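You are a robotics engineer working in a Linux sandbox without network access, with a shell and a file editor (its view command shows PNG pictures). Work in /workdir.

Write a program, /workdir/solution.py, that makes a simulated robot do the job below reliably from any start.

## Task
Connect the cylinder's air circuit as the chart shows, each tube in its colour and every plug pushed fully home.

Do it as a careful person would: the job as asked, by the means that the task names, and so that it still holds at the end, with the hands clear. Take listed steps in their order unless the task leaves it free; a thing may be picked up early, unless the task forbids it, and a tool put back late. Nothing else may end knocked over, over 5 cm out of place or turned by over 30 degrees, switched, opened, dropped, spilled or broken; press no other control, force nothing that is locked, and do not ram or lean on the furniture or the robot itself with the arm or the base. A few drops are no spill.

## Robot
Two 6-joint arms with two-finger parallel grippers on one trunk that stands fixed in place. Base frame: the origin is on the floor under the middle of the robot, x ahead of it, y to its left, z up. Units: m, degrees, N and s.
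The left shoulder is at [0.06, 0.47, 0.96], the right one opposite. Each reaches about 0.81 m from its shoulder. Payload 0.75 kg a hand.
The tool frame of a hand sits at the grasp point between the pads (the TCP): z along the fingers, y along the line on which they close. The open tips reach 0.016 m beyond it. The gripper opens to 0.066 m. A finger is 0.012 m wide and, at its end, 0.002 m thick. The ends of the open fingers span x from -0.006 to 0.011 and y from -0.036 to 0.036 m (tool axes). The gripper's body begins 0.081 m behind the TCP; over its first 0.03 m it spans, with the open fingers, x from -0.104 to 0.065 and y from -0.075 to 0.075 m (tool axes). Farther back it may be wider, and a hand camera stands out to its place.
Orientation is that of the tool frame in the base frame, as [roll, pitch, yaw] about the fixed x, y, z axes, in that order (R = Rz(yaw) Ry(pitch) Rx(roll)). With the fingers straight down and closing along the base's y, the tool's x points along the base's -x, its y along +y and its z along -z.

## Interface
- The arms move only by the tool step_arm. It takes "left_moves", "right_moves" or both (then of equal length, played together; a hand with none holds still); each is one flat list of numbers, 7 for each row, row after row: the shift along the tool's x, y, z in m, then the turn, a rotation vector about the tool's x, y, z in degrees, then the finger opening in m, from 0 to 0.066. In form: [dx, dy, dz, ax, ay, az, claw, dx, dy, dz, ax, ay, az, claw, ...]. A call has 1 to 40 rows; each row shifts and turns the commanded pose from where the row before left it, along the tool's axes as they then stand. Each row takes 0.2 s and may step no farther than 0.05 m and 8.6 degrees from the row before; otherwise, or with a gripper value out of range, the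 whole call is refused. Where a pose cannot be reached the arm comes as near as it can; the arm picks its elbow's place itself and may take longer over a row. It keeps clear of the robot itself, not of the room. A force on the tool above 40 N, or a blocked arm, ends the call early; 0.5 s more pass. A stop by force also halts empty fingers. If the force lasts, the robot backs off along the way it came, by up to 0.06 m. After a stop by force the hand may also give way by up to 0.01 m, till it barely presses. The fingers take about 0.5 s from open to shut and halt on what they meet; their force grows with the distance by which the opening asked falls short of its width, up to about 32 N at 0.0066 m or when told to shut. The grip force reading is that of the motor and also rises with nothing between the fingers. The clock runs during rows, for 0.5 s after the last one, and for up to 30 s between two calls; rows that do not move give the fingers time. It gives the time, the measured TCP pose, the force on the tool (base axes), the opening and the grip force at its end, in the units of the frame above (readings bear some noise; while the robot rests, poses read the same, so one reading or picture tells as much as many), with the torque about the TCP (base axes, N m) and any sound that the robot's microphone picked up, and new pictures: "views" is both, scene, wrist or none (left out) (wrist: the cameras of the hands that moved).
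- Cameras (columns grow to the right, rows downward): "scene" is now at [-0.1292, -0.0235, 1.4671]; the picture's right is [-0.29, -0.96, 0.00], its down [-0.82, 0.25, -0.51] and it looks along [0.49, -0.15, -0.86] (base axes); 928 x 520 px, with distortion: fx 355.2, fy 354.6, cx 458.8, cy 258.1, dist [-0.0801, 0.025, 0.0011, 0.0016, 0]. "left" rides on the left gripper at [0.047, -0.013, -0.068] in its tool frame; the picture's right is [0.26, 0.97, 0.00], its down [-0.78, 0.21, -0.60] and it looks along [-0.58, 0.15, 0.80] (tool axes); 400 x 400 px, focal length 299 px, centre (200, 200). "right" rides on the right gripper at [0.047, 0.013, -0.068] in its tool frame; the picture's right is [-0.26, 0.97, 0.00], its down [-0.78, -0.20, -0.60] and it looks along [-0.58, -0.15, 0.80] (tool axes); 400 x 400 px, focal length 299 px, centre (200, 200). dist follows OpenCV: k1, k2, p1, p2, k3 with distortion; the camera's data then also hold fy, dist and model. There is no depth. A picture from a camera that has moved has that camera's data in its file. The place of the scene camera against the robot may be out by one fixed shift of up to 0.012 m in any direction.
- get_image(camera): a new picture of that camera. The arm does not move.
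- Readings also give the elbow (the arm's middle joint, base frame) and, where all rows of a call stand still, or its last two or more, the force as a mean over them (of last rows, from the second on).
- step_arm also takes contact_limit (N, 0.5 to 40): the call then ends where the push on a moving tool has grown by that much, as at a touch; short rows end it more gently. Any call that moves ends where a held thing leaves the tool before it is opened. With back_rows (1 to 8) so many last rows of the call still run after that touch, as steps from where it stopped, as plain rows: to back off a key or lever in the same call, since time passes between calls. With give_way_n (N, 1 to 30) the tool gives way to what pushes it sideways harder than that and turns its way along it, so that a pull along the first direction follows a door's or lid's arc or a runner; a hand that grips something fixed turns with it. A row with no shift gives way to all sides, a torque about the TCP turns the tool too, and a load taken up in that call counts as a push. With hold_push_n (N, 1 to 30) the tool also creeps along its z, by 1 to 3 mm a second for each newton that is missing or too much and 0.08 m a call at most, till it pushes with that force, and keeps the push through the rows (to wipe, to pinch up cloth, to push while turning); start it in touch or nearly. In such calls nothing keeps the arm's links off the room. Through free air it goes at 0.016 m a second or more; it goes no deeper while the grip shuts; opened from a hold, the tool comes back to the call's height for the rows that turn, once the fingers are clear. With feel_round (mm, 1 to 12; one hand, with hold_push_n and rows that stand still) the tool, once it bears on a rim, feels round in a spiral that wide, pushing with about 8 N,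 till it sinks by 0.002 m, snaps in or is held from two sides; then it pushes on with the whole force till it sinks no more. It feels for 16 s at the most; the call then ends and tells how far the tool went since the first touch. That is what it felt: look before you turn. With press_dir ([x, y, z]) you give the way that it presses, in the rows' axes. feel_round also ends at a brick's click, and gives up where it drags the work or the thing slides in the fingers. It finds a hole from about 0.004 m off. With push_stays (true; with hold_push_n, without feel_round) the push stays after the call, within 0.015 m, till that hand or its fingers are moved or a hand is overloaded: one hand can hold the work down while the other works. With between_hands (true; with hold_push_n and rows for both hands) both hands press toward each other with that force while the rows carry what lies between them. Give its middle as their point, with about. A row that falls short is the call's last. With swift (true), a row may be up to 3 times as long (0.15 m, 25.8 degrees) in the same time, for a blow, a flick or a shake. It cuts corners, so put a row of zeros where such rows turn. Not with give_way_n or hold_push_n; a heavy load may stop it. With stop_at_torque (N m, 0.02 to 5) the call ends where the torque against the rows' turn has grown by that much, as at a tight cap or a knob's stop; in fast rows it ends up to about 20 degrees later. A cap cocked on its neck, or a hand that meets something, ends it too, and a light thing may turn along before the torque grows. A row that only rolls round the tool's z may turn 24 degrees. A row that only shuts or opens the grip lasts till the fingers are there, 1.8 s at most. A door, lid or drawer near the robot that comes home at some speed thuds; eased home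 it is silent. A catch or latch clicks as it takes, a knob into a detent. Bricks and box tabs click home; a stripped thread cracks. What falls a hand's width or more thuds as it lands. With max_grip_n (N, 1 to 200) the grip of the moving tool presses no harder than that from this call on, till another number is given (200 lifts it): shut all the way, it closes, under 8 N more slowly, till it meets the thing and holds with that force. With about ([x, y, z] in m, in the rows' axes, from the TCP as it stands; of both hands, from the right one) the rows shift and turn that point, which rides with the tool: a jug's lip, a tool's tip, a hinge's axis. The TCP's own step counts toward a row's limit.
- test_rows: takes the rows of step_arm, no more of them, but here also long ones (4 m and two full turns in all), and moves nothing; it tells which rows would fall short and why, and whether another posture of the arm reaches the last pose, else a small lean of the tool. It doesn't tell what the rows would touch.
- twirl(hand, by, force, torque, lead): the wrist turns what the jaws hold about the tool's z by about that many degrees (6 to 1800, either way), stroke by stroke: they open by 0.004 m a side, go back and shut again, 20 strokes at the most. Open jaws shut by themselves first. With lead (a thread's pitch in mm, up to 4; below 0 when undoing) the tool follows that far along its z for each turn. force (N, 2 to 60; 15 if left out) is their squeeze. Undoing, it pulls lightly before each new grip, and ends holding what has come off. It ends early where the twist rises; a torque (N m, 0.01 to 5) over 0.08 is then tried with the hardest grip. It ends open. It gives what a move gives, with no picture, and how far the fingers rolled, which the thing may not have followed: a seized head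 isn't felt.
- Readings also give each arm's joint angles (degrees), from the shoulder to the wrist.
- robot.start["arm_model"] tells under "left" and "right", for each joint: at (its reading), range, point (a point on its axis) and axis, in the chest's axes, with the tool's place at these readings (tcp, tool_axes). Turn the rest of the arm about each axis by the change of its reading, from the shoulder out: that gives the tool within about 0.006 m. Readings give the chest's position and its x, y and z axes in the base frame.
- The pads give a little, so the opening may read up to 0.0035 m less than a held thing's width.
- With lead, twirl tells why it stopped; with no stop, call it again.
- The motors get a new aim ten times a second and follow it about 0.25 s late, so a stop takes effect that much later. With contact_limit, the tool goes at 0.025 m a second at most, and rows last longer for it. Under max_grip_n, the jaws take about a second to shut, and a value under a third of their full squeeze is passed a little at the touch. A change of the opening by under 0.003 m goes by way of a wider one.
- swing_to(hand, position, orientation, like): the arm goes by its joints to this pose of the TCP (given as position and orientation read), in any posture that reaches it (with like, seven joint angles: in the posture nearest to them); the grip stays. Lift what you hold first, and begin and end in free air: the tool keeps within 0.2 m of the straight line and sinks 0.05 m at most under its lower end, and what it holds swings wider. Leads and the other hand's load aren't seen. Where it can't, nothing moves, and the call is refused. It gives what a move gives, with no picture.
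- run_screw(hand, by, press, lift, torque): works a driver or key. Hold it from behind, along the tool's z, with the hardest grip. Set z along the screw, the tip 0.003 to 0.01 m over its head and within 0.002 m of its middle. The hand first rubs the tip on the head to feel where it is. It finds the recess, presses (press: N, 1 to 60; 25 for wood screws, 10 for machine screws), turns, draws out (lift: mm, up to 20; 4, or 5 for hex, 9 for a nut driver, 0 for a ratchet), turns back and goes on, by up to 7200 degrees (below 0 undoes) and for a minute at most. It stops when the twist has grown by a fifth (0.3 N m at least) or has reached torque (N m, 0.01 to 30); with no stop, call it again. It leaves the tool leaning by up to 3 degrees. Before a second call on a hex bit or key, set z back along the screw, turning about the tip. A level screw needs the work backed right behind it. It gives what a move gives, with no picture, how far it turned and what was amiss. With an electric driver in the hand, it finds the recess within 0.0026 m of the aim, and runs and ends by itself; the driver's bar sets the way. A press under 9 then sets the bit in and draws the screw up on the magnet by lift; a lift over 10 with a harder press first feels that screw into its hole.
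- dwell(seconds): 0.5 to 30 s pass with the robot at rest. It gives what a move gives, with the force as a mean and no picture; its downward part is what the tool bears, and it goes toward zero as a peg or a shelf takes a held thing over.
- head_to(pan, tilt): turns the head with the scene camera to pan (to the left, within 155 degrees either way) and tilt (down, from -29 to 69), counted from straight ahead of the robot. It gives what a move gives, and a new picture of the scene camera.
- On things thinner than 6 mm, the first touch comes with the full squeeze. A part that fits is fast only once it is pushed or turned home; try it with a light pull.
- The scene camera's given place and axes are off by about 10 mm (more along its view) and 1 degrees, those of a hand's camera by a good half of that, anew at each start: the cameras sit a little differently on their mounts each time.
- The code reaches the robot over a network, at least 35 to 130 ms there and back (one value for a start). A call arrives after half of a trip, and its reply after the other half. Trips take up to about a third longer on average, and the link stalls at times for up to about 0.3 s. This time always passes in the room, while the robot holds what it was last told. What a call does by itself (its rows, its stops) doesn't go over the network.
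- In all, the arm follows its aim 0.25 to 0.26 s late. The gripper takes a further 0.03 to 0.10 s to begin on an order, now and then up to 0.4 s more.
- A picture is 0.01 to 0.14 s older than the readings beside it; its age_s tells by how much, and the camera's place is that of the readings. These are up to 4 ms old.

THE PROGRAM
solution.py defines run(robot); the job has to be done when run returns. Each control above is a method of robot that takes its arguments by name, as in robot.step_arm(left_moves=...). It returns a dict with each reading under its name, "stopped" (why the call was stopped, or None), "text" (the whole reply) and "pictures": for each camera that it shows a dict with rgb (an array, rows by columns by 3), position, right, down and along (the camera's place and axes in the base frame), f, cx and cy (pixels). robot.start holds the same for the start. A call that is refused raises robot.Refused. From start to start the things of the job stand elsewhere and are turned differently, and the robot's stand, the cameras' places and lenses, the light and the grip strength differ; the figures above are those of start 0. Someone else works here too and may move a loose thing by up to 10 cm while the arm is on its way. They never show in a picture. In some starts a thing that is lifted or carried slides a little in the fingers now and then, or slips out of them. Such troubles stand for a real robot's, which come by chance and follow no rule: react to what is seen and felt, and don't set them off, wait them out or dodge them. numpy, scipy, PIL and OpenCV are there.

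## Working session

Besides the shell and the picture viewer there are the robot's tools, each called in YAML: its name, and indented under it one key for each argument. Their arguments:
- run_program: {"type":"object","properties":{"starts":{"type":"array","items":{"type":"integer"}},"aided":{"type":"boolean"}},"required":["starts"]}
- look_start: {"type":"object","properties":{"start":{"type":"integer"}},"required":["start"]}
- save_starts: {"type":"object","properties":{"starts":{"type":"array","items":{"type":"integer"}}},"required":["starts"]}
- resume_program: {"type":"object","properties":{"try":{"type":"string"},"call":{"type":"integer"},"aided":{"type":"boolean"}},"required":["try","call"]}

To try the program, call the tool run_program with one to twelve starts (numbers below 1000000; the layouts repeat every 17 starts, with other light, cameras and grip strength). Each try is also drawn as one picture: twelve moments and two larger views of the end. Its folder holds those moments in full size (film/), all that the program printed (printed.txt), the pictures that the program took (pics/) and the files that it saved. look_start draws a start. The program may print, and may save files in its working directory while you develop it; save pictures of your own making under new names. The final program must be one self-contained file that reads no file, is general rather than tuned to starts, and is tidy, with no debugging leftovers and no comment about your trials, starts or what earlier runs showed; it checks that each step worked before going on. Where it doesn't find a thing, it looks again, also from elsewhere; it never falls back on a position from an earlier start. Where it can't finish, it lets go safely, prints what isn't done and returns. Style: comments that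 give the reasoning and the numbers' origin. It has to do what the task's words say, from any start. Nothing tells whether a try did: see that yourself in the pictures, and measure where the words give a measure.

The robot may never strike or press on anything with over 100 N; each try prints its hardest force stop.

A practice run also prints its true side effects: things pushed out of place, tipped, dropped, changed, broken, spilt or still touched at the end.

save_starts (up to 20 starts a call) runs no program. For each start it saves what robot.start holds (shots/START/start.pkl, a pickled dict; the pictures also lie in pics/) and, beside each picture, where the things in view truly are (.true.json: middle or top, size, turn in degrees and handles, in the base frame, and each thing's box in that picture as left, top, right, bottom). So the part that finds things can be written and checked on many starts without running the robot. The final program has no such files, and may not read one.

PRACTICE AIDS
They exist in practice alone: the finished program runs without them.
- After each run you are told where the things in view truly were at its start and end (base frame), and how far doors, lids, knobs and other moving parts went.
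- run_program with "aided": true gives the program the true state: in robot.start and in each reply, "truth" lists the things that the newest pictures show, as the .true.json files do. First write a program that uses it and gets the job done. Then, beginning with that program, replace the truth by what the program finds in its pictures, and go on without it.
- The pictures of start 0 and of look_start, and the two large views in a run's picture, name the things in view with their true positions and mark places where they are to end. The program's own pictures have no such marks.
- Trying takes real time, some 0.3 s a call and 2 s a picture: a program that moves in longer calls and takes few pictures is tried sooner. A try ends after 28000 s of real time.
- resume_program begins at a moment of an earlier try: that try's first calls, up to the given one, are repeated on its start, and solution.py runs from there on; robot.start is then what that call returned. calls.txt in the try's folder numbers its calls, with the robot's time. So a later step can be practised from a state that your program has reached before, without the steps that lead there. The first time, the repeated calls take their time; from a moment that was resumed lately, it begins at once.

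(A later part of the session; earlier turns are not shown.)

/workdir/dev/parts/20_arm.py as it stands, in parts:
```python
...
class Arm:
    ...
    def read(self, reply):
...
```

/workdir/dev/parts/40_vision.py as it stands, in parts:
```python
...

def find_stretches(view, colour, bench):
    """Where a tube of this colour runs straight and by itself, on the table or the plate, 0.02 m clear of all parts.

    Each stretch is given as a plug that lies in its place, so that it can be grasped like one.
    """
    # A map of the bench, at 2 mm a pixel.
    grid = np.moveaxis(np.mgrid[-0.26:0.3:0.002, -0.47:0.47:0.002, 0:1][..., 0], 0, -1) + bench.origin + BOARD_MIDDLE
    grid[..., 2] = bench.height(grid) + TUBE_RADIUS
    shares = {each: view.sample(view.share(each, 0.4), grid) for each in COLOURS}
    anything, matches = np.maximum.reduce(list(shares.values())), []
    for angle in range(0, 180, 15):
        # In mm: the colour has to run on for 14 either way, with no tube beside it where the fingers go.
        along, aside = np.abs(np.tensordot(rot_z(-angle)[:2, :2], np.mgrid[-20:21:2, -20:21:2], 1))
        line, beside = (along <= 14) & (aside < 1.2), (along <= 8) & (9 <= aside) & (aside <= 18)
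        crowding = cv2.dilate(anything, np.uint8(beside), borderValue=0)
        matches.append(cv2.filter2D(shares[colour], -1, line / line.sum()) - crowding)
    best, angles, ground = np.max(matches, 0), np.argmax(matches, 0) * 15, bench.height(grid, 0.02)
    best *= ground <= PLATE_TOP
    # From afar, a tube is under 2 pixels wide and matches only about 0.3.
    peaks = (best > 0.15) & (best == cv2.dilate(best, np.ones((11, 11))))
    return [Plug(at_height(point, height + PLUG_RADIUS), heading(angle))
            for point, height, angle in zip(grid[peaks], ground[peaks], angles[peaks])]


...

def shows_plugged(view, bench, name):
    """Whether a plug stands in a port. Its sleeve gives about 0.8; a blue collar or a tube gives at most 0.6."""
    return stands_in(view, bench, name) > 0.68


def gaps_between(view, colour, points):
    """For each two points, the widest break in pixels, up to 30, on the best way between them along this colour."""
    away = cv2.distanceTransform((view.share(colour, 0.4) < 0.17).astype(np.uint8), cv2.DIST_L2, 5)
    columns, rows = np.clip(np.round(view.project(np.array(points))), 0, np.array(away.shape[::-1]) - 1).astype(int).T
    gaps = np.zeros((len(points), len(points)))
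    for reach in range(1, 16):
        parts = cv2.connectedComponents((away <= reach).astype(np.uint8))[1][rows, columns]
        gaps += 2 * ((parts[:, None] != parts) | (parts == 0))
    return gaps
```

```bash
cd /workdir; grep -n "^def \|^class " dev/parts/40_vision.py dev/parts/20_arm.py; python3 - <<'E'
import re
s=open('/workdir/dev/parts/40_vision.py').read()
i=s.index('def find_stretches'); j=s.index('\ndef ',i+10) if '\ndef ' in s[i+10:] else len(s)
print(s[i:j])
i=s.index('def gaps_between'); j=s.index('\ndef ',i+10) if '\ndef ' in s[i+10:] else len(s)
print(s[i:j])
i=s.index('def shows_plugged'); j=s.index('\ndef ',i+10) if '\ndef ' in s[i+10:] else len(s)
print(s[i:j])
E
cat dev/exp/drop.py; cat /tmp/t3.py; python3 dev/seq.py 029
```

```text
dev/parts/40_vision.py:24:def lookup(image, pixels):
dev/parts/40_vision.py:30:def edge_normals(pixels):
dev/parts/40_vision.py:35:def edge_pairs(a, b, count):
dev/parts/40_vision.py:40:class View:
dev/parts/40_vision.py:109:def climb(score, spread, stages, firmness, count=600):
dev/parts/40_vision.py:125:def camera_shift(view, place, axes, gap):
dev/parts/40_vision.py:142:def marks_match(view, shares, marks, place):
dev/parts/40_vision.py:147:def find_marked(view, marks, xs, ys, height, yaws):
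dev/parts/40_vision.py:156:def find_chart(view, origin):
dev/parts/40_vision.py:162:def fit_board(view, origin, pivot, shift, turn):
dev/parts/40_vision.py:178:def fit_port(view, port, spread, depth, name=None):
dev/parts/40_vision.py:222:def refine_board(view, origin, turn, pivot):
dev/parts/40_vision.py:242:def plug_model():
dev/parts/40_vision.py:265:def plug_edges(view, middles, tips, rolls, count=None):
dev/parts/40_vision.py:275:def fit_plug(view, colour, plug, shift, turn):
dev/parts/40_vision.py:308:def find_plugs(view, colour, bench, locate, tips, size):
dev/parts/40_vision.py:341:def find_lying(view, colour, bench):
dev/parts/40_vision.py:360:def find_near(view, colour, bench, expected, within, axis):
dev/parts/40_vision.py:382:def find_stretches(view, colour, bench):
dev/parts/40_vision.py:406:def stands_in(view, bench, name):
dev/parts/40_vision.py:414:def shows_plugged(view, bench, name):
dev/parts/40_vision.py:419:def gaps_between(view, colour, points):
dev/parts/20_arm.py:16:def forward(hand, joints):
dev/parts/20_arm.py:27:def inverse(hand, place, axes, near=None):
dev/parts/20_arm.py:48:def jacobian(hand, joints):
dev/parts/20_arm.py:58:def with_wrist_fixed(hand, joints, place):
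dev/parts/20_arm.py:70:class Arm:
def find_stretches(view, colour, bench):
    """Where a tube of this colour runs straight and by itself, on the table or the plate, 0.02 m clear of all parts.

    Each stretch is given as a plug that lies in its place, so that it can be grasped like one.
    """
    # A map of the bench, at 2 mm a pixel.
    grid = np.moveaxis(np.mgrid[-0.26:0.3:0.002, -0.47:0.47:0.002, 0:1][..., 0], 0, -1) + bench.origin + BOARD_MIDDLE
    grid[..., 2] = bench.height(grid) + TUBE_RADIUS
    shares = {each: view.sample(view.share(each, 0.4), grid) for each in COLOURS}
    anything, matches = np.maximum.reduce(list(shares.values())), []
    for angle in range(0, 180, 15):
        # In mm: the colour has to run on for 14 either way, with no tube beside it where the fingers go.
        along, aside = np.abs(np.tensordot(rot_z(-angle)[:2, :2], np.mgrid[-20:21:2, -20:21:2], 1))
        line, beside = (along <= 14) & (aside < 1.2), (along <= 8) & (9 <= aside) & (aside <= 18)
        crowding = cv2.dilate(anything, np.uint8(beside), borderValue=0)
        matches.append(cv2.filter2D(shares[colour], -1, line / line.sum()) - crowding)
    best, angles, ground = np.max(matches, 0), np.argmax(matches, 0) * 15, bench.height(grid, 0.02)
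    best *= ground <= PLATE_TOP
    # From afar, a tube is under 2 pixels wide and matches only about 0.3.
    peaks = (best > 0.15) & (best == cv2.dilate(best, np.ones((11, 11))))
    return [Plug(at_height(point, height + PLUG_RADIUS), heading(angle))
            for point, height, angle in zip(grid[peaks], ground[peaks], angles[peaks])]


def gaps_between(view, colour, points):
    """For each two points, the widest break in pixels, up to 30, on the best way between them along this colour."""
    away = cv2.distanceTransform((view.share(colour, 0.4) < 0.17).astype(np.uint8), cv2.DIST_L2, 5)
    columns, rows = np.clip(np.round(view.project(np.array(points))), 0, np.array(away.shape[::-1]) - 1).astype(int).T
    gaps = np.zeros((len(points), len(points)))
    for reach in range(1, 16):
        parts = cv2.connectedComponents((away <= reach).astype(np.uint8))[1][rows, columns]
        gaps += 2 * ((parts[:, None] != parts) | (parts == 0))
    return gaps



def shows_plugged(view, bench, name):
    """Whether a plug stands in a port. Its sleeve gives about 0.8; a blue collar or a tube gives at most 0.6."""
    return stands_in(view, bench, name) > 0.68


# stress: the second plug of each tube is dropped once at a random place; some whole tubes too
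DBG_SCENES=False
RND=np.random.default_rng(start_no()); DROPPED=set(); _insert=Hand.insert
def insert(self,bench,colour,name):
    ports=[t[1:] for t in CIRCUIT if name in t[1:]][0]; anchor=bench.anchor(ports); key=(ports,bool(anchor))
    if key not in DROPPED and RND.random()<(1 if anchor else 0.25):
        DROPPED.add(key)
        for _ in range(200):
            c=bench.port(anchor) if anchor else bench.origin+BOARD_MIDDLE
            p=at_height(c+heading(RND.uniform(0,360))*RND.uniform(0.03,0.27),RND.uniform(0.85,0.9) if anchor else 0.95)
            axes=self.plugging_axes(self.azimuth_to(p))
            if within_reach(self.hand,p,axes) and bench.clearance(self.hand,p,axes,0.03)>0.025 and p[0]>0.27 and bench.height(p,0.03)<0.83:
                self.carry(bench,p,axes,0.9); dbg('DROP',name,mm(p-bench.origin)); self.let_go(); return
    _insert(self,bench,colour,name)
Hand.insert=insert
_drag=Hand.drag
def drag(self,*a):
    global DBG_SCENES
    DBG_SCENES=True
    try: _drag(self,*a)
    finally: DBG_SCENES=False
Hand.drag=drag
import sys,re,time; sys.path.insert(0,'/workdir/dev'); from lib import *
ns={}; load_parts(ns); globals().update({k:v for k,v in ns.items() if not k.startswith('__')})
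ns['dbg']=lambda *a:print(*a); ns['dbg_pic']=lambda *a:None; ns['mm']=mm
def scene_of(run,call):
    L=pickle.load(open('/workdir/runs/%s/log.pkl'%run,'rb'))
    fs=sorted(glob.glob('/workdir/runs/%s/pics/*_scene.png'%run),key=lambda f:int(os.path.basename(f).split('_')[0]))[1:]
    ns_=[n for n,name,kw,r in L if name=='head_to' or (name=='get_image' and kw['camera']=='scene')]
    T=open('/workdir/runs/%s/dbg.txt'%run).read()
    origin=np.array([float(x) for x in re.search(r'bench \[(.*?)\]',T).group(1).split()])
    view=View(pic(fs[ns_.index(call)]))
    o,turn,m=fit_board(view,origin,view.place,0.008,0.8); view.axes=turn.T@view.axes; view.place=view.place+origin-o
    line=re.search(r'%3d chart .*'%call,T).group(0)
    _,chart,yaw=find_chart(view,origin)
    return view,Bench(origin,chart,yaw,re.findall(r'(\w+)\*',line))
if __name__=='__main__':
  ims=[]
  for run,call,colour,ports in (('028_start120',381,'blue',['P1','A']),('028_start133',120,'red',['R','M2']),('028_start133',494,'red',['C','M4']),('028_start133',584,'yellow',['M14','P2'])):
    view,bench=scene_of(run,call); job=Job.__new__(Job); job.bench=bench; job.tried=[]
    t=time.time(); M=job.drags(view,colour,ports); print(run,time.time()-t)
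    im=cv2.resize(np.clip(view.rgb,0,255).astype(np.uint8)[...,::-1],None,fx=2,fy=2,interpolation=cv2.INTER_CUBIC)
    for s in find_stretches(view,colour,bench): dots(im,view,[s.middle+s.tip*d for d in(-.006,0,.006)],(0,255,0),2)
    if M:
        m=min(M,key=lambda m:m.cost); print(m.cost,m.grasp,mm(m.sighting.plug.middle-bench.origin),mm(m.route.site.middle-bench.origin))
        dots(im,view,np.linspace(m.sighting.plug.middle,m.route.site.middle,15),(255,0,255),2,2)
    ims.append(im[300:720,500:1300])
  cv2.imwrite('/tmp/m.png',np.vstack([np.hstack(ims[:2]),np.hstack(ims[2:])]))
108 hSR pXM2@102 pn d~ l? d0 p? d? d0 l? p? d0*2 l? p- d~ p? l0 l? p? d0 l+ p? pn*2 l+ p? p^ l+ p? p+ pSC p0 pXM4@618 d?*2 l? d? d+ d?*4 l? d?*12 l? d?*3 pSM14 pXP2@1231 d+ d?*3 p? d0 p? l+ p+ pSP2 p+*2 pSP1 l+ pXA@1763 d0 d+ l^ d? d0 d~ p? l+ pSA pSM1 pXB@2040 d~ pSB
114 hSR pXM2@100 d~ p^ p0 d0 l^ d0 p0 d0 p? l? p0 l? p? l? d0*2 p0 d~ pSM2 pSC pXM4@522 l+ p+ pSM4 pXM14@663 pSM14 pXP2@726 d?*2 l^ p^ d? l^ l? p? p^ d?*2 p? l? d?*2 p^ d? p? l? l^ pn d?*2 l^ p^ d? l^ pXP1@1257 hSP1 pXA@1345 pn l+ pSA hn hXM1@1430 d0*2 d~ p-*2 pSM1 pXB@1598 d0 l?*2 d+ pSB
120 hSR pXM2@113 d0 d+ pSM2 pSC pXM4@243 d~ d+ p? l+ pSM4 pSM14 pXP2@443 ln l?*2 p- pn*2 l- pn*2 ln*2 pn ln l? ln pn p- l0 l? pn p? ln pn l?*2 l-*2 pn pSP1 pXA@1048 l^*2 l+ pSA pSM1 pXB@1219 pSB
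122 pSR pXM2@74 p- pSM2 pSC pXM4@199 pSM4 hXP2@254 h+*3 pSP2 pXM14@420 d+ d~*2 d?*2 l? p? d+ d0! pSM14 p+*2 pXP1@888 hSP1 pXA@983 d0 d? d+ pSA pSM1 pXB@1142 pSB
127 hXR@34 hSM2 p? pXR@153 pSR d+ pSC pXM4@272 d0*3 d? l? p?*3 l?*4 p? d0 p?*2 d0 p? d0! p? d0 l? d0 d~ l0*2 l+ pSM14 pXP2@863 p? d?*3 pSP2 pXP1@1025 pSA pXP1@1080 d+ d~ l? d0 p? d0*2 l- l^ l- d~ d? l? d? l? d0 l? p? l? p? d?*2 l- d? d~ d? l0 pSM1 pXB@1597 d+ d? l? d+ pSB
129 hSR pXM2@92 d+ l+ pSM2 l+ pSC pXM4@250 l?*4 p? l? p? pn p- l? ln pn p- ln l?*2 ln pn p? ln*2 l? p- p? l? p- l? hSP2 pXM14@804 p? l? p?*2 l0 l+ l? p? l? l0 p? l0 p? l? p? l0 l+ l0*3 p? l? pn*2 l? pn*2 l? pXP1@1440 hSP1 pXA@1525 d0 d+ l+ pSA h? p? l+ pSB pXM1@1731 p?*3 l? p0 p?*2 l? l- l? l- p?*2 l? p? l?*3 p?*2 l?*3 l- pSM1
132 hXR@34 pSR pXM2@118 d0 p? d~ pSM2 hSM4 pXC@310 l- p?*2 l?*2 l- p? l- l? p0 l- l?*2 p? p- l? p? ln l? p? l- pn p? p- p?*2 l? pn pXM14@777 h+ pSM14 pXP2@862 d?*2 l0 d?*3 l- d?*6 l? pn l0 l? d? l- d? l^ d?*2 l^ l+ pSP2 pXP1@1365 pSP1 pXA@1420 d0*2 pSA pXM1@1500 pSM1 pXB@1575 d?*2 d0 l0 d+P! d0 R? p- d? p- d? l^ d?*4 d0 p?*2 l? p? d?*4 p- d? d~ pSR l0 pSB
133 hSR pXM2@96 d~ l? d+ p?*2 l? d+ pSM2 pXC@275 pSM4 pXC@329 p+ pSC pXM14@441 l0 d+ p^ h+ p0 pSM14 pXP2@590 l? p? d0 d? l? p?*2 d0 p?*2 d0 p+ pSP2 p+ pSA pXP1@925 d~ d? l+ pSP1 pSM1 pXB@1085 pSB
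[('R?', 1), ('d+', 19), ('d0', 41), ('d?', 82), ('d~', 18), ('h+', 5), ('h?', 1), ('hS', 11), ('hX', 4), ('hn', 1), ('l+', 19), ('l-', 16), ('l0', 17), ('l?', 77), ('l^', 13), ('ln', 12), ('p+', 10), ('p-', 15), ('p0', 8), ('p?', 74), ('pS', 61), ('pX', 50), ('p^', 7), ('pn', 24)]
```

```bash
cd /workdir; ls runs/029_start108 | head -20; ls runs/029_start108/*.jpg 2>/dev/null | wc -l; grep -n -A14 "MOVE .* drag" runs/029_start108/dbg.txt | grep -v "shift\|chart\|scene \|loose" | head -120 | cut -c1-190; cat dev/devhooks.py
```

```text
calls.txt
d016_survey.jpg
d030_survey.jpg
d034_scene_blue.jpg
d034_scene_red.jpg
d034_scene_yellow.jpg
d036_near.jpg
d038_near.jpg
d050_near.jpg
d052_near.jpg
d054_near.jpg
d056_near.jpg
d058_near.jpg
d060_near.jpg
d062_near.jpg
d077_portR.jpg
d079_portR.jpg
d081_portR.jpg
d083_portR.jpg
d085_portR.jpg
691
74:127 MOVE red drag right M2 12.0 ('right', 90, False, 0, 0, 0, 0.026, 0.003) [ 72.  -44.  -28.7] (array([  91.4, -326.7]), -100)
75-130   stretch [-10.   8.   0.] [ -8. -34.   0.] [18. 16.  0.]
76-132   lower 16.0 [-0.1  0.4 18.5] [1.5 0.5 0.5]
77-133   lower 12.0 [-1.1 -0.8 12.8] [-4.7 -4.   0.9]
78-134   lower 8.0 [-0.1  0.5  9.2] [-3.6 -2.7  1.3]
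79-135   lower 4.0 [0.2 0.5 5.7] [-3.  -2.8  1.4]
80-136   lower 0.0 [0.3 0.6 2.2] [-4.6 -3.1  2.7]
81-137   lower -4.0 [1.6 1.5 0.9] [-0.5  0.3  1.9]
82-138   lower -8.0 [1.7 1.6 0.6] [-4.  -4.   7.8]
83-139   shut 0.0227 2.0
84-140 !! step_arm t 245.5 stopped: stopped in row 10 (right hand): the force on the tool changed by as much as was asked; the commanded pose now lies on the row's line, as far along as the 
85-140   dragged 0.0 [ -9.  187.4  61.5] [-0.4  3.9 -1.6]
--
94:153 MOVE red drag right M2 14.0 ('right', 90, True, 0, 0, 0, 0.026, 0.003) [  74.  -154.   -28.7] (array([  91.4, -326.7]), -100)
95-156   stretch [-36.   0.   0.] [-12.  24.   0.] [ 8. 12.  0.] [18. 34.  0.]
96-158   lower 16.0 [-0.4  1.1 18. ] [2.  0.1 0.9]
97-159   lower 12.0 [-1.5  0.9 12.3] [-2.8 -0.9  1. ]
98-160   lower 8.0 [-0.6  1.3  8.9] [-2.  -1.2  1.4]
99-161   lower 4.0 [0.3 1.8 6.1] [-0.2  0.2  1.6]
100-162   lower 0.0 [0.6 2.1 1.3] [0.9 0.7 1.8]
101-163   lower -4.0 [ 0.6  1.8 -0.1] [-1.9 -1.3  7.4]
102-164   shut 0.0 26.0
--
121:190 MOVE red drag right M2 12.0 ('right', 90, False, 0, 0, 0, 0.026, 0.003) [170.  -88.  -28.7] (array([  91.4, -326.7]), -100)
122-193   stretch
126-197   drags 5 [ 0. 12.  0.  4.  0.] ['12', '12', '24', '24', '12', '21', '20']
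127:197 MOVE red drag right M2 12.0 ('right', 90, False, 0, 0, 0, 0.026, 0.003) [  56.  -150.   -28.7] (array([  91.4, -326.7]), -100)
128-200   stretch [-18.  18.   0.] [-6.  0.  0.] [10. 12.  0.]
129-203   lower 16.0 [-0.4  1.3 19. ] [-0.9  0.3  2.2]
130-204   lower 12.0 [-0.7  0.5 14.6] [0.8 0.4 1.5]
131-205   lower 8.0 [-0.3  0.7 11.6] [-0.4  0.5  1.8]
132-206   lower 4.0 [0.5 0.4 7.2] [0.6 0.7 1.3]
133-207   lower 0.0 [0.4 0.3 3.7] [0.7 0.1 1.7]
134-208   lower -4.0 [ 0.   0.  -0.3] [0.8 0.7 1.6]
135-209   lower -8.0 [-0.2 -0.3 -4.2] [-1.  -1.6  1.1]
136-210   lower -12.0 [ 0.  -0.7 -7. ] [-3.9 -2.1  5.5]
137-211   lower -16.0 [ 0.5 -0.4 -7.6] [-5.7 -5.2 12.3]
138-212   eased [-1.  -0.6  0.2] [-0.4 -0.7  0.1]
139-213   shut 0.0 6.2
--
167:245 MOVE red drag right M2 12.0 ('right', 90, False, 0, 0, 0, 0.026, 0.003) [  50.  -142.   -28.7] (array([  91.4, -326.7]), -100)
168-248   stretch [-22.   0.   0.]
169-251   lower 16.0 [-0.6  1.3 17.9] [0.6 0.9 1.9]
170-252   lower 12.0 [-1.   1.2 13.5] [0.6 1.2 1.9]
171-253   lower 8.0 [-0.7  1.6 10.9] [0.1 1.1 1.9]
172-254   lower 4.0 [-1.2  1.3  6. ] [-1.  -0.5  2.2]
173-255   lower 0.0 [-0.5  1.8  3.9] [-3.  -1.4  3.5]
174-256   lower -4.0 [-0.   2.5  3.1] [-5.5 -4.2 11.8]
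175-257   eased [-0.3 -0.3  0.6] [-2.9 -2.5  2.5]
176-258   shut 0.0 13.0
--
188:278 MOVE red drag right M2 12.0 ('right', 90, True, 0, 0, 0, 0.026, 0.003) [  92.  -116.   -28.7] (array([  91.4, -326.7]), -100)
189-281   stretch [-24. -28.   0.] [-10.  12.   0.]
190-284   lower 16.0 [-1.2 -0.6 17.6] [0.9 0.7 0.4]
191-285   lower 12.0 [-1.6 -1.2 10.7] [-2.5 -0.4  1.8]
192-286   lower 8.0 [0.2 0.2 8.4] [-0.5 -0.5  1.3]
193-287   lower 4.0 [0.2 0.1 3.6] [-1.6 -0.3  0.7]
194-288   lower 0.0 [0.4 0.4 0.3] [0.5 0.2 4.8]
195-289   lower -4.0 [0.5 0.4 0.3] [-2.9 -3.2 11.8]
196-290   eased [ 0.  -0.1 -0.1] [-0.7 -0.6 10.6]
197-291   shut 0.0014 32.8
--
229:335 MOVE red drag right M2 12.0 ('right', 90, True, 0, 0, 0, 0.026, 0.003) [  92.  -118.   -28.7] (array([  91.4, -326.7]), -100)
230-338   stretch [-26. -26.   0.] [-8. 12.  0.]
231-341   lower 16.0 [-0.7  1.6 18.5] [1.5 0.7 1.3]
232-342   lower 12.0 [-2.1  0.3 12.3] [-4.9 -3.5  1.1]
233-343   lower 8.0 [-1.1 -0.   8.9] [-3.6 -2.   1.7]
234-344   lower 4.0 [-1.   0.1  4.3] [-2.9 -2.3  1.2]
235-345   lower 0.0 [-0.   0.3  0.3] [-0.2  0.5  2.8]
236-346   lower -4.0 [0.1 0.3 0.2] [-1.5  0.2 10.7]
237-347   eased [ 0.  -0.1  0. ] [3.4 3.6 8.1]
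238-348   shut 0.0047 4.4
239-349 !! step_arm t 598.4 stopped: stopped in row 12 (right hand): the held thing left the tool; the commanded pose is now the measured one [([0.4704, -0.3739, 0.8], [-3.0, -1.2, -0.4], [1
240-349   dragged 0.0 [-2.5 30.3 53.7] [-3.  -1.2 -0.4]
--
284:420 MOVE red drag right M2 12.0 ('right', 90, False, 0, 0, 0, 0.026, 0.003) [ 134.  -198.   -44.7] (array([  91.4, -326.7]), -100)
285-424   stretch [-20. -24.   0.] [-10.  16.   0.]
286-427   lower 16.0 [ 0.4  0.5 18.1] [2.  0.6 1.6]
287-428   lower 12.0 [-0.2  0.7 14.2] [-2.6 -0.9  1.9]
288-429   lower 8.0 [-0.4  0.3  9.8] [-4.7 -0.8  1.9]
289-430   lower 4.0 [0.2 0.6 6.9] [-6.2 -3.7  4.4]
290-431   lower 0.0 [1.5 0.7 5.9] [-4.6 -1.1  9.8]
291-432   shut 0.0004 1.2
295-438   drags 7 [0. 0. 0. 0. 0. 6. 0.] ['12', '12', '12', '12', '12', '12', '18', '19']
296-438 MOVE red lay down right M2 11.0 ('right', 90, False, 0, 0, 0, 0.019, 0.002) [ 104.7 -159.5  -44.7] None
297-440   near 1.29 0.42 [-2.7  6.6 10.4] yaw -160->-126 pitch -35
298-440   grasp ('right', 90, False, 12, 0, 0.0255, 0.014, 0.002)
--
430:654 MOVE red drag right M4 44.0 ('right', 90, False, 0, 0, 0, 0.026, 0.003) [ 178.  -150.   -28.7] (array([  91.4, -206.7]), -100)
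431-657   stretch
442-675   drags 8 [30. 30. 30. 30. 30. 30. 30.  0.] ['44', '44', '44', '44', '44', '44', '44', '44', '44', '45', '47']
443:675 MOVE red drag right M4 44.0 ('right', 90, False, 0, 0, 0, 0.026, 0.003) [ 178.  -150.   -28.7] (array([  91.4, -206.7]), -100)
444-678   stretch
453-694   drags 8 [30. 30. 30. 30. 30. 30. 30.  0.] ['44', '44', '44', '44', '44', '44', '44', '44', '44', '45', '47', '46']
454-694 MOVE red lay down left M4 18.4 ('left', 105, True, 0, 24, 0.0255, 0.014, 0) [249.8 164.6 -44.7] None
--
466:714 MOVE red drag right M4 44.0 ('right', 90, True, 0, 0, 0, 0.026, 0.003) [ 192.  -106.   -28.7] (array([  91.4, -206.7]), -100)
467-717   stretch
478-735   drags 7 [30. 30. 30. 30. 30. 30.  0.] ['44', '44', '44', '44', '44', '44', '44', '45', '47']
479:735 MOVE red drag right M4 44.0 ('right', 90, False, 0, 0, 0, 0.026, 0.003) [ 150.  -222.   -44.7] (array([  44.2, -194.1]), -110)
480-739   stretch [-28.  -6.   0.] [-14.   0.   0.]
481-742   lower 16.0 [ 0.8 -0.8 18.9] [0.8 1.  2.9]
482-743   lower 12.0 [-0.8 -0.1 15.2] [-3.4 -0.3  4.2]
483-744   lower 8.0 [-1.3  0.1  9.6] [-2.8 -1.   1.8]
484-745   lower 4.0 [-1.   0.4  4.6] [-2.6 -0.4  2.8]
485-746   lower 0.0 [0.5 0.7 4.4] [-3.2  0.6  5.4]
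486-747   lower -4.0 [1.1 0.9 3.6] [-4.9  0.   9.3]
487-748   shut 0.0176 2.9
488-749   dragged 0.0068 [ 0.  -3.1 35.2] [ 4.5  2.4 -1.6]
--
501:770 MOVE red drag right M4 43.4 ('right', 90, False, 0, 0, 0, 0.026, 0.003) [ 168.  -202.   -44.7] (array([  44.2, -194.1]), -110)
502-773   stretch
514-791   drags 6 [30. 30. 30. 30.  0. 30.] ['43', '43', '43', '43', '43', '44', '47', '45']
515:791 MOVE red drag right M4 43.4 ('right', 90, False, 0, 0, 0, 0.026, 0.003) [ 168.  -200.   -44.7] (array([  44.2, -194.1]), -110)
516-794   stretch
528-812   drags 6 [30. 30. 30. 30.  0. 30.] ['43', '43', '43', '43', '43', '44', '47', '45']
529:812 MOVE red drag right M4 43.8 ('right', 105, False, 0, 0, 0, 0.026, 0.003) [ 192.  -108.   -28.7] (array([  91.4, -206.7]), -100)
530-815   stretch
542-833   drags 6 [30. 30. 30. 30. 30.  0.] ['43', '43', '43', '43', '43', '44', '47', '45']
543:833 MOVE red drag right M4 44.5 ('right', 105, False, 10, 0, 0, 0.026, 0.003) [204.  -92.  -44.7] (array([  91.4, -206.7]), -100)

# ---- development only ----
import pickle, time, os
LOG=[]
def near(r,name,p):
    c=[t for t in r.get('truth',[]) if t['name']==name]
    return min(c,key=lambda t:np.linalg.norm(np.array(t['centre'])-p)) if c else None
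def plugs(r,col): return [(t['centre'],t.get('yaw'),t.get('tilt')) for t in r.get('truth',[]) if t['name']==col+' tube plug']
def said(r): return [l for l in r['text'].split('\n') if not l.startswith(('left','right','chest','head','t:'))]
def mm(v): return (np.asarray(v)*1000).round(1)
class Spy:
    """logs every call"""
    def __init__(s,robot): s._r=robot; s.start=robot.start; s.Refused=robot.Refused; s.n=0; s.log=[]
    def __getattr__(s,name):
        f=getattr(s._r,name)
        def g(**kw):
            r=f(**kw); s.n+=1; s.last=r
            s.log.append((s.n,name,kw,{k:v for k,v in r.items() if k!='pictures'}))
            if r.get('stopped') and 'it sank' not in r['stopped']: dbg('!!',name,'t',r.get('t'),'stopped:',r['stopped'],[ (r[h+'_position'],r[h+'_force'],r[h+'_joint angles']) for h in ('left','right') if h+'_moves' in kw])
            for l in r['text'].split('\n'):
                if l.startswith('heard') or 'out of reach' in l: dbg('  ',l)
            return r
        return g
    def dump(s): pickle.dump(s.log,open('log.pkl','wb')); pickle.dump(STATES,open('states.pkl','wb'))
M14S=[(.481,-.074),(.478,-.057),(.442,-.009),(.425,.069),(.469,.039),(.39,-.018),(.388,-.09),(.378,-.085),(.37,-.005),(.37,-.084),(.46,-.005),(.424,.052),(.378,-.067),(.487,-.106),(.436,-.082),(.363,-.129),(.382,.077)]
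def start_no(): return int(os.getcwd().split('start')[-1].split('_')[0])
PICS=[]
def snap(robot,cam,tag,A=None):
    r=robot.get_image(camera=cam); p=r['pictures'][cam]
    PICS.append(dict(tag=tag,cam=cam,pic=p,truth=r.get('truth'),place=None if A is None else A.place,axes=None if A is None else A.axes,gap=None if A is None else A.gap)); return r
def dump_pics():
    for p in PICS:
        if 'rgb' in p['pic']: p['pic']=dict(p['pic']); p['pic']['png']=cv2.imencode('.png',p['pic'].pop('rgb'))[1]
    pickle.dump(PICS,open('pics.pkl','wb'))
ROBOT=None; _LOGF=None
def dbg(*a):
    global _LOGF
    if _LOGF is None: _LOGF=open('dbg.txt','w')
    print('%3d'%ROBOT.n,*a,file=_LOGF,flush=True)
def deg(R): return np.degrees(cv2.Rodrigues(R)[0].ravel()).round(1)
def seat_text(p):
    m,t=p; below=np.array([-abs(t[2])*np.sign(t[0])*np.sign(t[2]),0,abs(t[0])])
    return 'ahead %.1f deep %.1f y %.1f slant %.0f side %.0f'%(1000*(m@t-(FINGERTIP@t).max()),1000*((FINGERTIP@below).max()-m@below),m[1]*1000,np.degrees(np.arctan2(t[0],t[2])),np.degrees(t[1]))
def dbg_pic(view,tag,a=(),b=()):
    im=np.ascontiguousarray(np.clip(view.rgb,0,255).astype(np.uint8)[...,::-1])
    for pts,col in((a,(0,255,0)),(b,(255,0,255))):
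        for u in view.project(np.array(pts).reshape(-1,3)):
            if np.all(np.abs(u)<5000): cv2.circle(im,tuple(np.round(u*8).astype(int)),10,col,-1,cv2.LINE_AA,3)
    cv2.imwrite('d%03d_%s.jpg'%(ROBOT.n,tag),im,[1,92])
def dbg_scene(tag):
    if DBG_SCENES: dbg_pic(View(ROBOT.get_image(camera='scene')['pictures']['scene']),tag)
def dbg_seated(h,bench,colour,name):
    if DBG_SCENES:
        v=h.look(h.tilt); h.see_held(v,colour,h.tilt); dbg('  seated tip',mm(h.tip_place()-bench.port(name)-h.offset)); dbg_pic(v,'seated'+name,[h.tip_place()],[bench.port(name)+h.offset])
def dbg_touch(h,bench,colour,name):
    if DBG_SCENES:
        v=h.look(h.tilt); h.see_held(v,colour,h.tilt); p,m=fit_port(v,bench.port(name)+h.offset,0.002,0.003); t=h.tip_place()
        ray=p-v.place; q=v.place+ray*(t[2]-v.place[2])/ray[2]
        dbg('  at touch: port %.2f'%m,mm(p-bench.port(name)-h.offset),'tip-port',mm(t-p),'tip-port on plane',mm(t-q)); dbg_pic(v,'touch'+name,[p+heading(a)*0.0075 for a in range(0,360,30)],[t])
DBG_SCENES=False
STATES=[]
def dbg_state(h,tag,port,view=None,**kw):
    if 'truth' not in ROBOT.start: return
    if view is None: ROBOT.get_image(camera=h.hand)
    r=ROBOT.last; p=dict(r['pictures'][h.hand]); p['png']=cv2.imencode('.png',p.pop('rgb'))[1]
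    STATES.append(dict(tag=tag,n=ROBOT.n,hand=h.hand,pic=p,truth=r.get('truth'),port=port,held=h.held and tuple(h.held),tilt=h.tilt,shift=h.shift,place=h.place,axes=h.axes,gap=h.gap,camera=(h.camera_place,h.camera_axes),snapped=h.snapped,**kw))
_run=run
def run(robot):
    global ROBOT
    ROBOT=Spy(robot)
    try: MAIN(ROBOT)
    finally: ROBOT.dump()
MAIN=_run
```

```bash
cd /workdir/runs/029_start108; ls d15[3-9]* d19[0-3]* d20[0]* d281* d338* d424* d248* d657* | tr '\n' ' '; python3 - <<'E'
import cv2,numpy as np,glob
def crop(f):
    im=cv2.imread(f)
    if im.shape[1]>500: im=cv2.resize(im[130:330,380:620],(480,400),interpolation=cv2.INTER_CUBIC)
    return im
rows=[]
for pair in (((153,155),(197,199)),((278,280),(420,423))):
    r=[]
    for a,b in pair:
        fa=sorted(glob.glob('d%03d_stretches.jpg'%a))[0]; fb=sorted(glob.glob('d%03d_stretch.jpg'%b)+glob.glob('d%03d_stretch.jpg'%(b+1)))[0]
        r+= [crop(fa),crop(fb)]
    rows.append(np.hstack(r))
cv2.imwrite('/tmp/m.png',np.vstack(rows))
E
```

```text
d153_scene_blue.jpg d153_scene_red.jpg d153_scene_yellow.jpg d153_stretches.jpg d1543_portP1.jpg d1545_portP1.jpg d1547_portP1.jpg d155_stretch.jpg d1564_portP1.jpg d1566_portP1.jpg d1568_portP1.jpg d1582_portP1.jpg d1584_portP1.jpg d1586_portP1.jpg d1903_scene_blue.jpg d1903_scene_red.jpg d1903_scene_yellow.jpg d1905_scene_blue.jpg d1907_scene_blue.jpg d190_scene_blue.jpg d190_scene_red.jpg d190_scene_yellow.jpg d190_stretches.jpg d1912_scene_blue.jpg d1914_scene_blue.jpg d1919_near.jpg d1919_notfound.jpg d1923_scene_blue.jpg d1923_scene_red.jpg d1923_scene_yellow.jpg d1923_stretches.jpg d1925_near.jpg d1927_near.jpg d192_stretch.jpg d2003_scene_blue.jpg d2003_scene_red.jpg d2003_scene_yellow.jpg d2005_near.jpg d2007_near.jpg ls: cannot access 'd281*': No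 such file or directory
ls: cannot access 'd338*': No such file or directory
ls: cannot access 'd424*': No such file or directory
ls: cannot access 'd248*': No such file or directory
ls: cannot access 'd657*': No such file or directory
```

View /tmp/m.png

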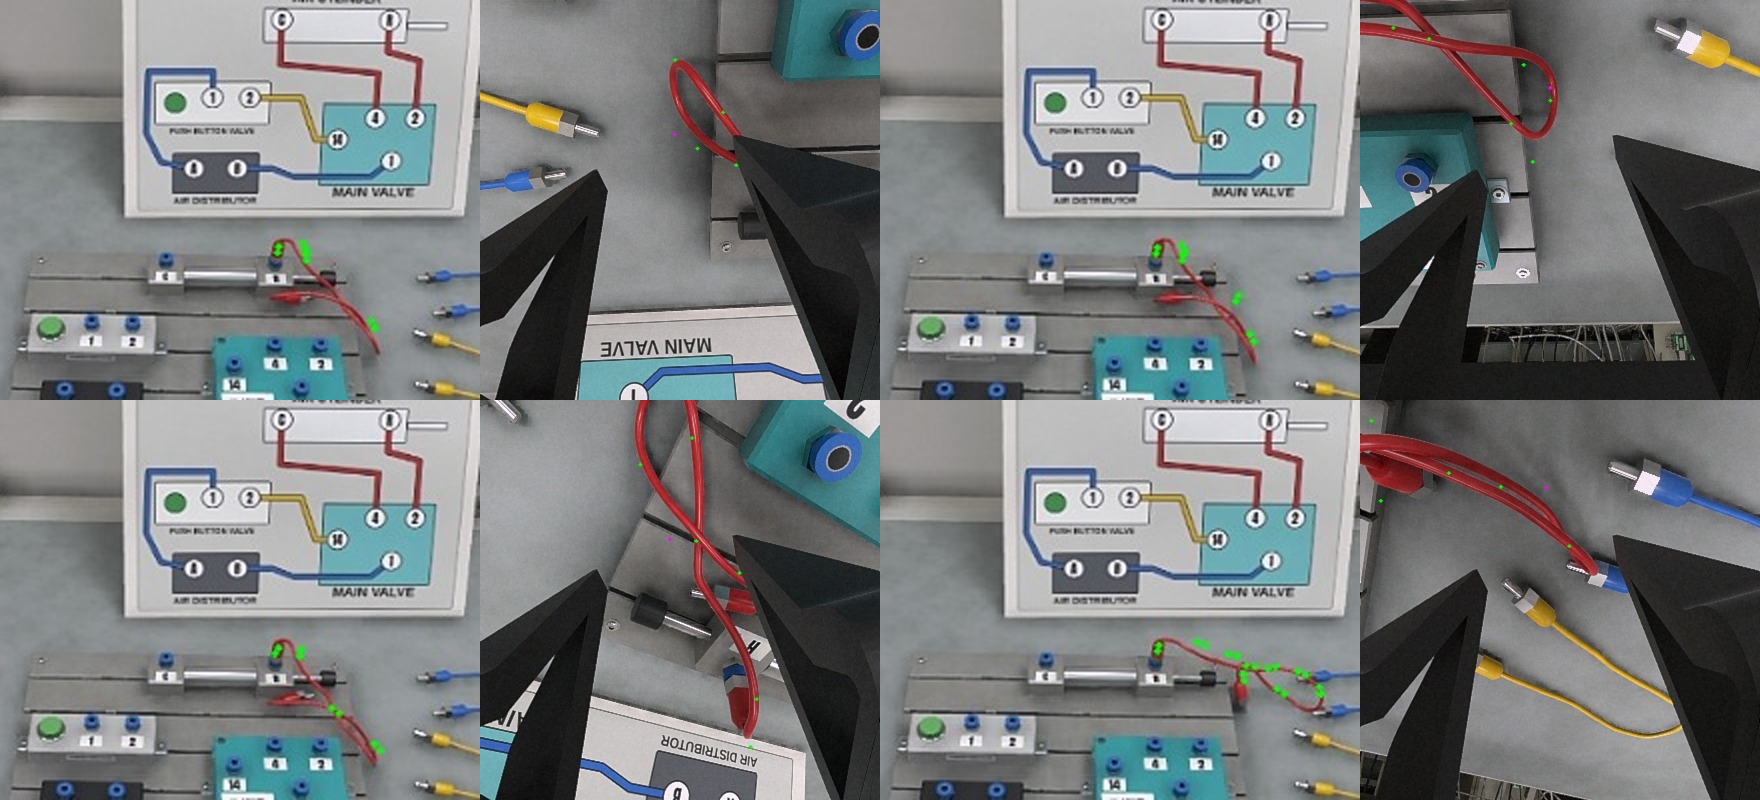

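```bash
cd /workdir; cat dev/lib.py; sed -n 1,240p dev/parts/40_vision.py
```

```text
import glob,os,json,pickle,sys
import numpy as np, cv2
def load_parts(ns):
    for f in sorted(glob.glob('/workdir/dev/parts/*.py')): exec(compile(open(f).read(),f,'exec'),ns)
def pic(f):
    d=json.load(open(f[:-4]+'.json')); d['rgb']=cv2.imread(f)[...,::-1].copy()
    for k in ('position','right','down','along','dist'):
        if k in d: d[k]=np.array(d[k])
    return d
M14S=[(.481,-.074),(.478,-.057),(.442,-.009),(.425,.069),(.469,.039),(.39,-.018),(.388,-.09),(.378,-.085),(.37,-.005),(.37,-.084),(.46,-.005),(.424,.052),(.378,-.067),(.487,-.106),(.436,-.082),(.363,-.129),(.382,.077)]
def pics(run):
    P=pickle.load(open('/workdir/runs/%s/pics.pkl'%run,'rb'))
    for p in P: p['pic']['rgb']=cv2.imdecode(p['pic'].pop('png'),1); p['run']=run
    return P
def bgr(p): return np.ascontiguousarray(p['rgb'][...,::-1])
def label(im,t):
    im=im.copy(); cv2.putText(im,t,(4,14),0,0.5,(0,0,0),3); cv2.putText(im,t,(4,14),0,0.5,(0,255,255),1); return im
from mont import mont
def calls(run,a,b,h):
    for n,name,kw,r in pickle.load(open('/workdir/runs/%s/log.pkl'%run,'rb')):
        if a<=n<=b: print(n,name,len(kw.get(h+'_moves',[]))//7,r.get('t'),r.get(h+'_position'),r.get(h+'_force'),r.get(h+'_finger_gap'),r.get(h+'_grip_force'),r.get(h+'_joint angles'),r.get('stopped'))

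def dots(im,view,pts,col,s=1,r=1):
    for u in view.project(np.asarray(pts).reshape(-1,3)):
        if np.all(np.abs(u)<5000): cv2.circle(im,tuple(np.round(((u+0.5)*s-0.5)*8).astype(int)),int(r*8),col,-1,cv2.LINE_AA,3)
def mm(v): return (np.asarray(v)*1000).round(1)

def hand_shots(run,side):
    """(call, picture file, last reading) for each get_image of that hand"""
    L=pickle.load(open('/workdir/runs/%s/log.pkl'%run,'rb'))
    fs=sorted(glob.glob('/workdir/runs/%s/pics/*_%s.png'%(run,side)),key=lambda f:int(os.path.basename(f).split('_')[0]))[1:]
    out=[]; last=None
    for n,name,kw,r in L:
        if side+'_position' in r: last=r
        if name=='get_image' and kw['camera']==side: out.append((n,fs[len(out)],last))
    return out
# ---------------------------------------------------------------------------------------------------- Vision

# Coloured spots on the board, from the top of port M14: the ports' collars, the button and the main valve's body.
BOARD_MARKS = {
    "blue": np.array(list(PORTS.values())) - UP * 0.003,
    "green": np.array([(50, 186, -1)]) / 1000,
    "teal": np.array([(30, -15, -13), (30, -65, -13), (-5, -22, -13), (-20, -92, -13), (-42, -85, -13)]) / 1000}
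# Coloured spots of the chart's drawing, in mm to the left of the middle of its foot and above it.
CHART_MARKS = {colour: np.array([(h * CHART_LEAN, y, h) for y, h in spots]) / 1000 for colour, spots in {
    "green": [(150, 123)], "teal": [(-58, 63), (-142, 60), (-113, 86)], "yellow": [(23, 127), (-9, 104)],
    "blue": [(142, 155), (183, 121), (42, 53), (-42, 43)],
    "red": [(27, 179), (-31, 158), (-89, 136), (-138, 144)]}.items()}
# A plug's look from afar, as (distance ahead of its middle in mm, distance aside, weight): colour on the sleeve
# and on the tube behind it, none beside them or on the metal ahead. A perfect plug matches 1.5, a bare tube 0.8.
PLUG_PATTERN = np.array([(s, t, 1 / 12) for s in (-2.5, -7, -11.5, -16) for t in (-4, 0, 4)]
                        + [(s, 0, 0.5 / 3) for s in (-23, -27, -31)]
                        + [(s, t, -0.8 / 6) for s in (-3, -9, -15) for t in (-10, 10)]
                        + [(s, t, -0.6 / 5) for s, t in ((4, -4), (4, 4), (7, 0), (11, 0), (16, 0))]
                        + [(s, t, -0.4 / 4) for s in (-24, -29) for t in (-6.5, 6.5)])
# How many points of the plug's edge model lie on its sleeve, and how many on sleeve and stem, which are round.
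SLEEVE_POINTS, ROUND_POINTS = 28, 44


def lookup(image, pixels):
    """Values of an image at these pixels; zero outside it."""
    flat = np.clip(pixels, -9, 9999).astype(np.float32).reshape(-1, pixels.shape[-2], 2)
    return cv2.remap(image, flat, None, cv2.INTER_LINEAR).reshape(pixels.shape[:-1] + image.shape[2:])


def edge_normals(pixels):
    """From pairs of pixels along edges, the first of each pair and the edge's normal there."""
    return pixels[:, ::2], unit(pixels[:, 1::2] - pixels[:, ::2])[..., ::-1] * [-1, 1]


def edge_pairs(a, b, count):
    """Points spread along the edge from `a` to `b`, each with a point just beyond it that gives the direction."""
    return [a + np.outer([i, i + 0.1], b - a) / (count + 1) for i in range(1, count + 1)]


class View:
    """A picture with its camera, whose place and axes can be corrected by a shift and a turn in its own frame."""

    def __init__(self, picture, shift=(0, 0, 0), turn=NO_TURN):
        axes = np.column_stack([picture[key] for key in ("right", "down", "along")])
        self.place, self.axes = picture["position"] + axes @ shift, axes @ turn
        self.focal = np.array([picture["f"], picture.get("fy", picture["f"])])
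        self.centre = np.array([picture["cx"], picture["cy"]]) - 0.5
        self.distortion = np.array(picture.get("dist", np.zeros(5)), float)
        rgb = picture["rgb"].astype(np.float32)
        # Bench, board and wall are grey, so the nearly grey pixels give the camera's colour cast.
        high = rgb.max(2)
        grey = (high - rgb.min(2) < 0.25 * high) & (high > 70) & (high < 245)
        if grey.sum() > 500:
            rgb /= np.median(rgb[grey] / rgb[grey].mean(1, keepdims=True), 0)
        r, g, b = np.moveaxis(rgb, 2, 0)
        self.rgb, self.light, self.edge_maps = rgb, rgb.max(2), {}
        # Each tint is about zero on grey and on the other colours, and is scaled so that on its own
        # colour it equals the brightness.
        self.tint = {"red": (r - 1.3 * g + 0.3 * b) / 0.8, "yellow": (np.minimum(r, g) - b) / 0.7,
                     "blue": (b - np.maximum(r, g)) / 0.5, "teal": (g - r - np.abs(g - b)) / 0.55,
                     "green": (g - np.maximum(r, b)) / 0.45}

    def share(self, colour, blur=0.6):
        """How much of each pixel has this colour, from 0 to 1, whether in light or in shade."""
        return cv2.GaussianBlur(np.clip(self.tint[colour] / (self.light + 8), 0, 1), (0, 0), blur)

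    def shares(self, colours, blur, point):
        """The share of each of these colours, blurred by a length that is taken at the distance of `point`."""
        return {colour: self.share(colour, blur / self.pixel_size(point)) for colour in colours}

    def edges(self, blur):
        """Crests of the colour gradient, from 0 to 1, as vectors at twice its angle, so that its sign drops out."""
        if blur not in self.edge_maps:
            # The square root evens out the grain between light and shade.
            image = cv2.GaussianBlur(np.sqrt(self.rgb + 8), (0, 0), blur)
            x, y = (cv2.Sobel(image, -1, *order) * blur / 8 for order in ((1, 0), (0, 1)))
            size = np.sqrt((x * x + y * y).sum(2)) + 1e-6
            crest = (size / (cv2.dilate(size, np.ones((3, 3))) + 0.02)) ** 2 * size / (size + 0.15)
            doubled = np.dstack([(x * x - y * y).sum(2), 2 * (x * y).sum(2)])
            self.edge_maps[blur] = doubled * (crest / size**2)[..., None]
        return self.edge_maps[blur]

    def project(self, points):
        local = (points - self.place) @ self.axes
        x, y = np.moveaxis(local[..., :2] / np.maximum(local[..., 2:], 1e-3), -1, 0)
        if self.distortion.any():
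            k1, k2, p1, p2, k3 = self.distortion
            rr = x * x + y * y
            radial = 1 + rr * (k1 + rr * (k2 + rr * k3))
            x, y = (x * radial + 2 * p1 * x * y + p2 * (rr + 2 * x * x),
                    y * radial + p1 * (rr + 2 * y * y) + 2 * p2 * x * y)
        return np.stack([x, y], -1) * self.focal + self.centre

    def shows(self, pixels, margin=0):
        return np.all((margin <= pixels) & (pixels <= np.array(self.light.shape[::-1]) - 1 - margin), -1)

    def sample(self, image, points):
        return lookup(image, self.project(points))

    def rays(self, pixels):
        plain = ((pixels - self.centre) / self.focal).reshape(-1, 1, 2)
        flat = cv2.undistortPoints(plain, np.eye(3), self.distortion)[:, 0]
        return unit(np.c_[flat, np.ones(len(flat))] @ self.axes.T)

    def pixel_size(self, point):
        return (point - self.place) @ self.axes[:, 2] / self.focal[0]


def climb(score, spread, stages, firmness, count=600):
    """Parameters near zero that give the best score, found by the cross-entropy method.

    `score` takes rows of parameters and a stage, from coarse to fine. `spread` is how far each
    parameter is expected from zero; straying by that much costs `firmness` of the score.
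    """
    random = np.random.default_rng(0)
    mean, scatter = np.zeros(len(spread)), np.eye(len(spread))
    for stage in stages:
        guesses = random.multivariate_normal(mean, scatter, count, method="cholesky")
        value = score(guesses * spread, stage) - firmness * (guesses**2).sum(1)
        best = guesses[np.argsort(-value)[:count // 12]] - mean
        mean, scatter = mean + best.mean(0), 0.75 * best.T @ best / len(best) + 0.25 * scatter
    return mean * spread


def camera_shift(view, place, axes, gap):
    """How far a hand camera sits from its given place, by the outline of the last 11 mm of the black fingers."""
    front, rear = FINGERTIP + [0, gap / 2, 0]
    outline = [front + [0.0024, 0.0062, -0.011], front + [0, 0.002, 0], front, rear, rear + [-0.0027, 0, -0.011]]
    pairs = np.array([pair for edge in zip(outline, outline[1:], (6, 1, 6, 4)) for pair in edge_pairs(*edge)])
    points = place + np.r_[pairs, pairs[:, ::-1] * [1, -1, 1]].reshape(-1, 3) @ axes.T
    # All that is brighter than 110 is simply not finger.
    light = np.sqrt(np.minimum(cv2.GaussianBlur(view.light, (0, 0), 0.6), 110) / 110)

    def score(shifts, width):
        pixels, outward = edge_normals(view.project(points - (shifts @ view.axes.T)[:, None]))
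        return np.mean([lookup(light, pixels + outward * w) - lookup(light, pixels - outward * w)
                        for w in (width / 2, width)], (0, 2))

    return climb(score, np.array([0.005, 0.005, 0.012]), [16] * 3 + [8] * 4 + [4] * 4 + [1.5] * 8, 0.002, 2400)


def marks_match(view, shares, marks, place):
    """Mean share of the right colour at a thing's marks, where `place` carries them from the thing's frame."""
    return np.concatenate([view.sample(shares[colour], place(spots)) for colour, spots in marks.items()], -1).mean(-1)


def find_marked(view, marks, xs, ys, height, yaws):
    """Match, place and yaw of the thing with these marks, searched for all over the ranges `xs` and `ys`."""
    grid = np.stack(np.meshgrid(np.arange(*xs, 0.004), np.arange(*ys, 0.004), [height]), -1).reshape(-1, 1, 3)
    shares = view.shares(marks, 0.005, grid.mean((0, 1)))
    match = np.array([marks_match(view, shares, marks, lambda spots: grid + spots @ rot_z(yaw).T) for yaw in yaws])
    i, j = np.unravel_index(match.argmax(), match.shape)
    return match[i, j], grid[j, 0], yaws[i]


def find_chart(view, origin):
    """Match, foot and yaw of the chart, which stands behind the board."""
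    xs, ys = origin[0] + np.array([0.12, 0.42]), origin[1] + np.array([-0.3, 0.35])
    return find_marked(view, CHART_MARKS, xs, ys, TABLE, range(-12, 13, 2))


def fit_board(view, origin, pivot, shift, turn):
    """Place of port M14, turn about `pivot` that brings the board onto its picture, and how well it matches.

    `shift` and `turn` are the errors to be expected.
    """
    blurs = [0.012] * 3 + [0.008] * 4 + [0.005] * 6 + [0.0035] * 10
    shares = {blur: view.shares(BOARD_MARKS, blur, origin) for blur in set(blurs)}

    def score(guesses, blur):
        origins, turns = origin + guesses[:, None, :3], Rotation.from_rotvec(guesses[:, 3:]).inv().as_matrix()
        return marks_match(view, shares[blur], BOARD_MARKS, lambda spots: pivot + (origins + spots - pivot) @ turns)

    best = climb(score, np.repeat([shift, np.radians(turn)], 3), blurs, 0.001, 2400)
    return origin + best[:3], rot_about(best[3:]), score(best[None], blurs[-1])[0]


def fit_port(view, port, spread, depth, name=None):
    """Middle of a port's top, from its blue collar and the light ring round its bore, and how well they match.

    It is expected within `spread` of `port` across the line of sight, and within `depth` along it.
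    Given its `name`, the rest of the board has to fit round it, so that no neighbour is taken for it.
    """
    around = np.array([heading(a) for a in range(0, 360, 15)])
    ray, side = unit(port - view.place), unit(np.cross(UP, port - view.place))
    sight, reach = np.array([side, np.cross(side, ray), ray]), np.array([spread, spread, depth])
    flanks = np.array([sign * side * COLLAR_RADIUS - UP * down for sign in (-1, 1) for down in (0.002, 0.004, 0.006)])
    outline = np.r_[around * COLLAR_RADIUS, around * BORE_RING_RADIUS, flanks]
    outward = np.r_[around, -around, np.repeat([-side, side], 3, 0)]
    tubes = cv2.dilate((view.share("red") + view.share("yellow") > 0.35).astype(np.float32), np.ones((3, 3)))

    def contrast(image, places, width, used):
        """How much bluer it is just inside the outline than just outside.

        The picture's border must not count as an edge. What a tube in front hides counts as a faint one.
        """
        inner, outer = (view.project(places[:, None] + outline[used] + outward[used] * w) for w in (-width, width))
        step = (lookup(image, inner) - lookup(image, outer)) * (view.shows(inner) & view.shows(outer))
        return (step + (0.15 - step) * np.maximum(lookup(tubes, inner), lookup(tubes, outer))).mean(1)

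    # First the best place on a grid that reaches twice as far as expected, then the exact edges.
    counts = (2 * reach / [0.0008, 0.0008, 0.005] + 0.5).astype(int)
    grid = np.stack(np.meshgrid(*[np.arange(-n, n + 1) * 2 / max(n, 1) for n in counts]), -1).reshape(-1, 3)
    grid = grid[np.linalg.norm(grid, axis=1) <= 2]
    places = port + grid * reach @ sight
    rough = contrast(view.share("blue", 1.2), places, 0.0016, slice(0, None, 2)) - 0.02 * (grid**2).sum(1)
    if name:
        shares = view.shares(BOARD_MARKS, 0.002, port)
        rough += 2 * marks_match(view, shares, BOARD_MARKS, lambda spots: places[:, None] - PORTS[name] + spots)
    port = places[rough.argmax()]
    used = view.shows(view.project(port + outline), 6)
    # With less than a third of the outline in the picture, the middle would be a guess.
    if used.sum() < 16:
        return port, 0
    tint = cv2.GaussianBlur(view.tint["blue"], (0, 0), 0.6)
    tint /= max(np.percentile(view.sample(tint, port + around * (COLLAR_RADIUS + BORE_RING_RADIUS) / 2), 85), 30)
    port = port + climb(lambda shifts, width: contrast(tint, port + shifts @ sight, width, used),
                        np.minimum(reach, [0.002, 0.002, 0.004]), [0.0012] * 5 + [0.0007] * 12, 0.0005) @ sight
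    return port, contrast(view.share("blue"), port[None], 0.0012, used)[0]


def refine_board(view, origin, turn, pivot):
    """Like fit_board, but exact, from single ports in a hand camera's view. The third value is how many agree."""
    layout = np.array(list(PORTS.values()))

    def places(pose):
        return pivot + (pose[:3] + layout - pivot) @ rot_about(pose[3:]).T

    def misses(pose, pixels, seen):
        # A turn of 0.15 rad weighs as much as a pixel; that only matters if few ports are seen.
        return np.r_[(view.project(places(pose)) - pixels)[seen].ravel(), pose[3:] / 0.15]

    pose = np.r_[origin, rot_vector(turn)]
    for spread in (0.008, 0.003):
        ports, matches = zip(*(fit_port(view, port, spread, spread) for port in places(pose)))
        pixels, seen = view.project(np.array(ports)), np.array(matches) > 0.13
        pose = least_squares(misses, pose, loss="soft_l1", x_scale=0.01, args=(pixels, seen)).x
    agree = seen & (np.linalg.norm(view.project(places(pose)) - pixels, axis=1) < 2)
    return pose[:3], rot_about(pose[3:]), agree.sum()
```

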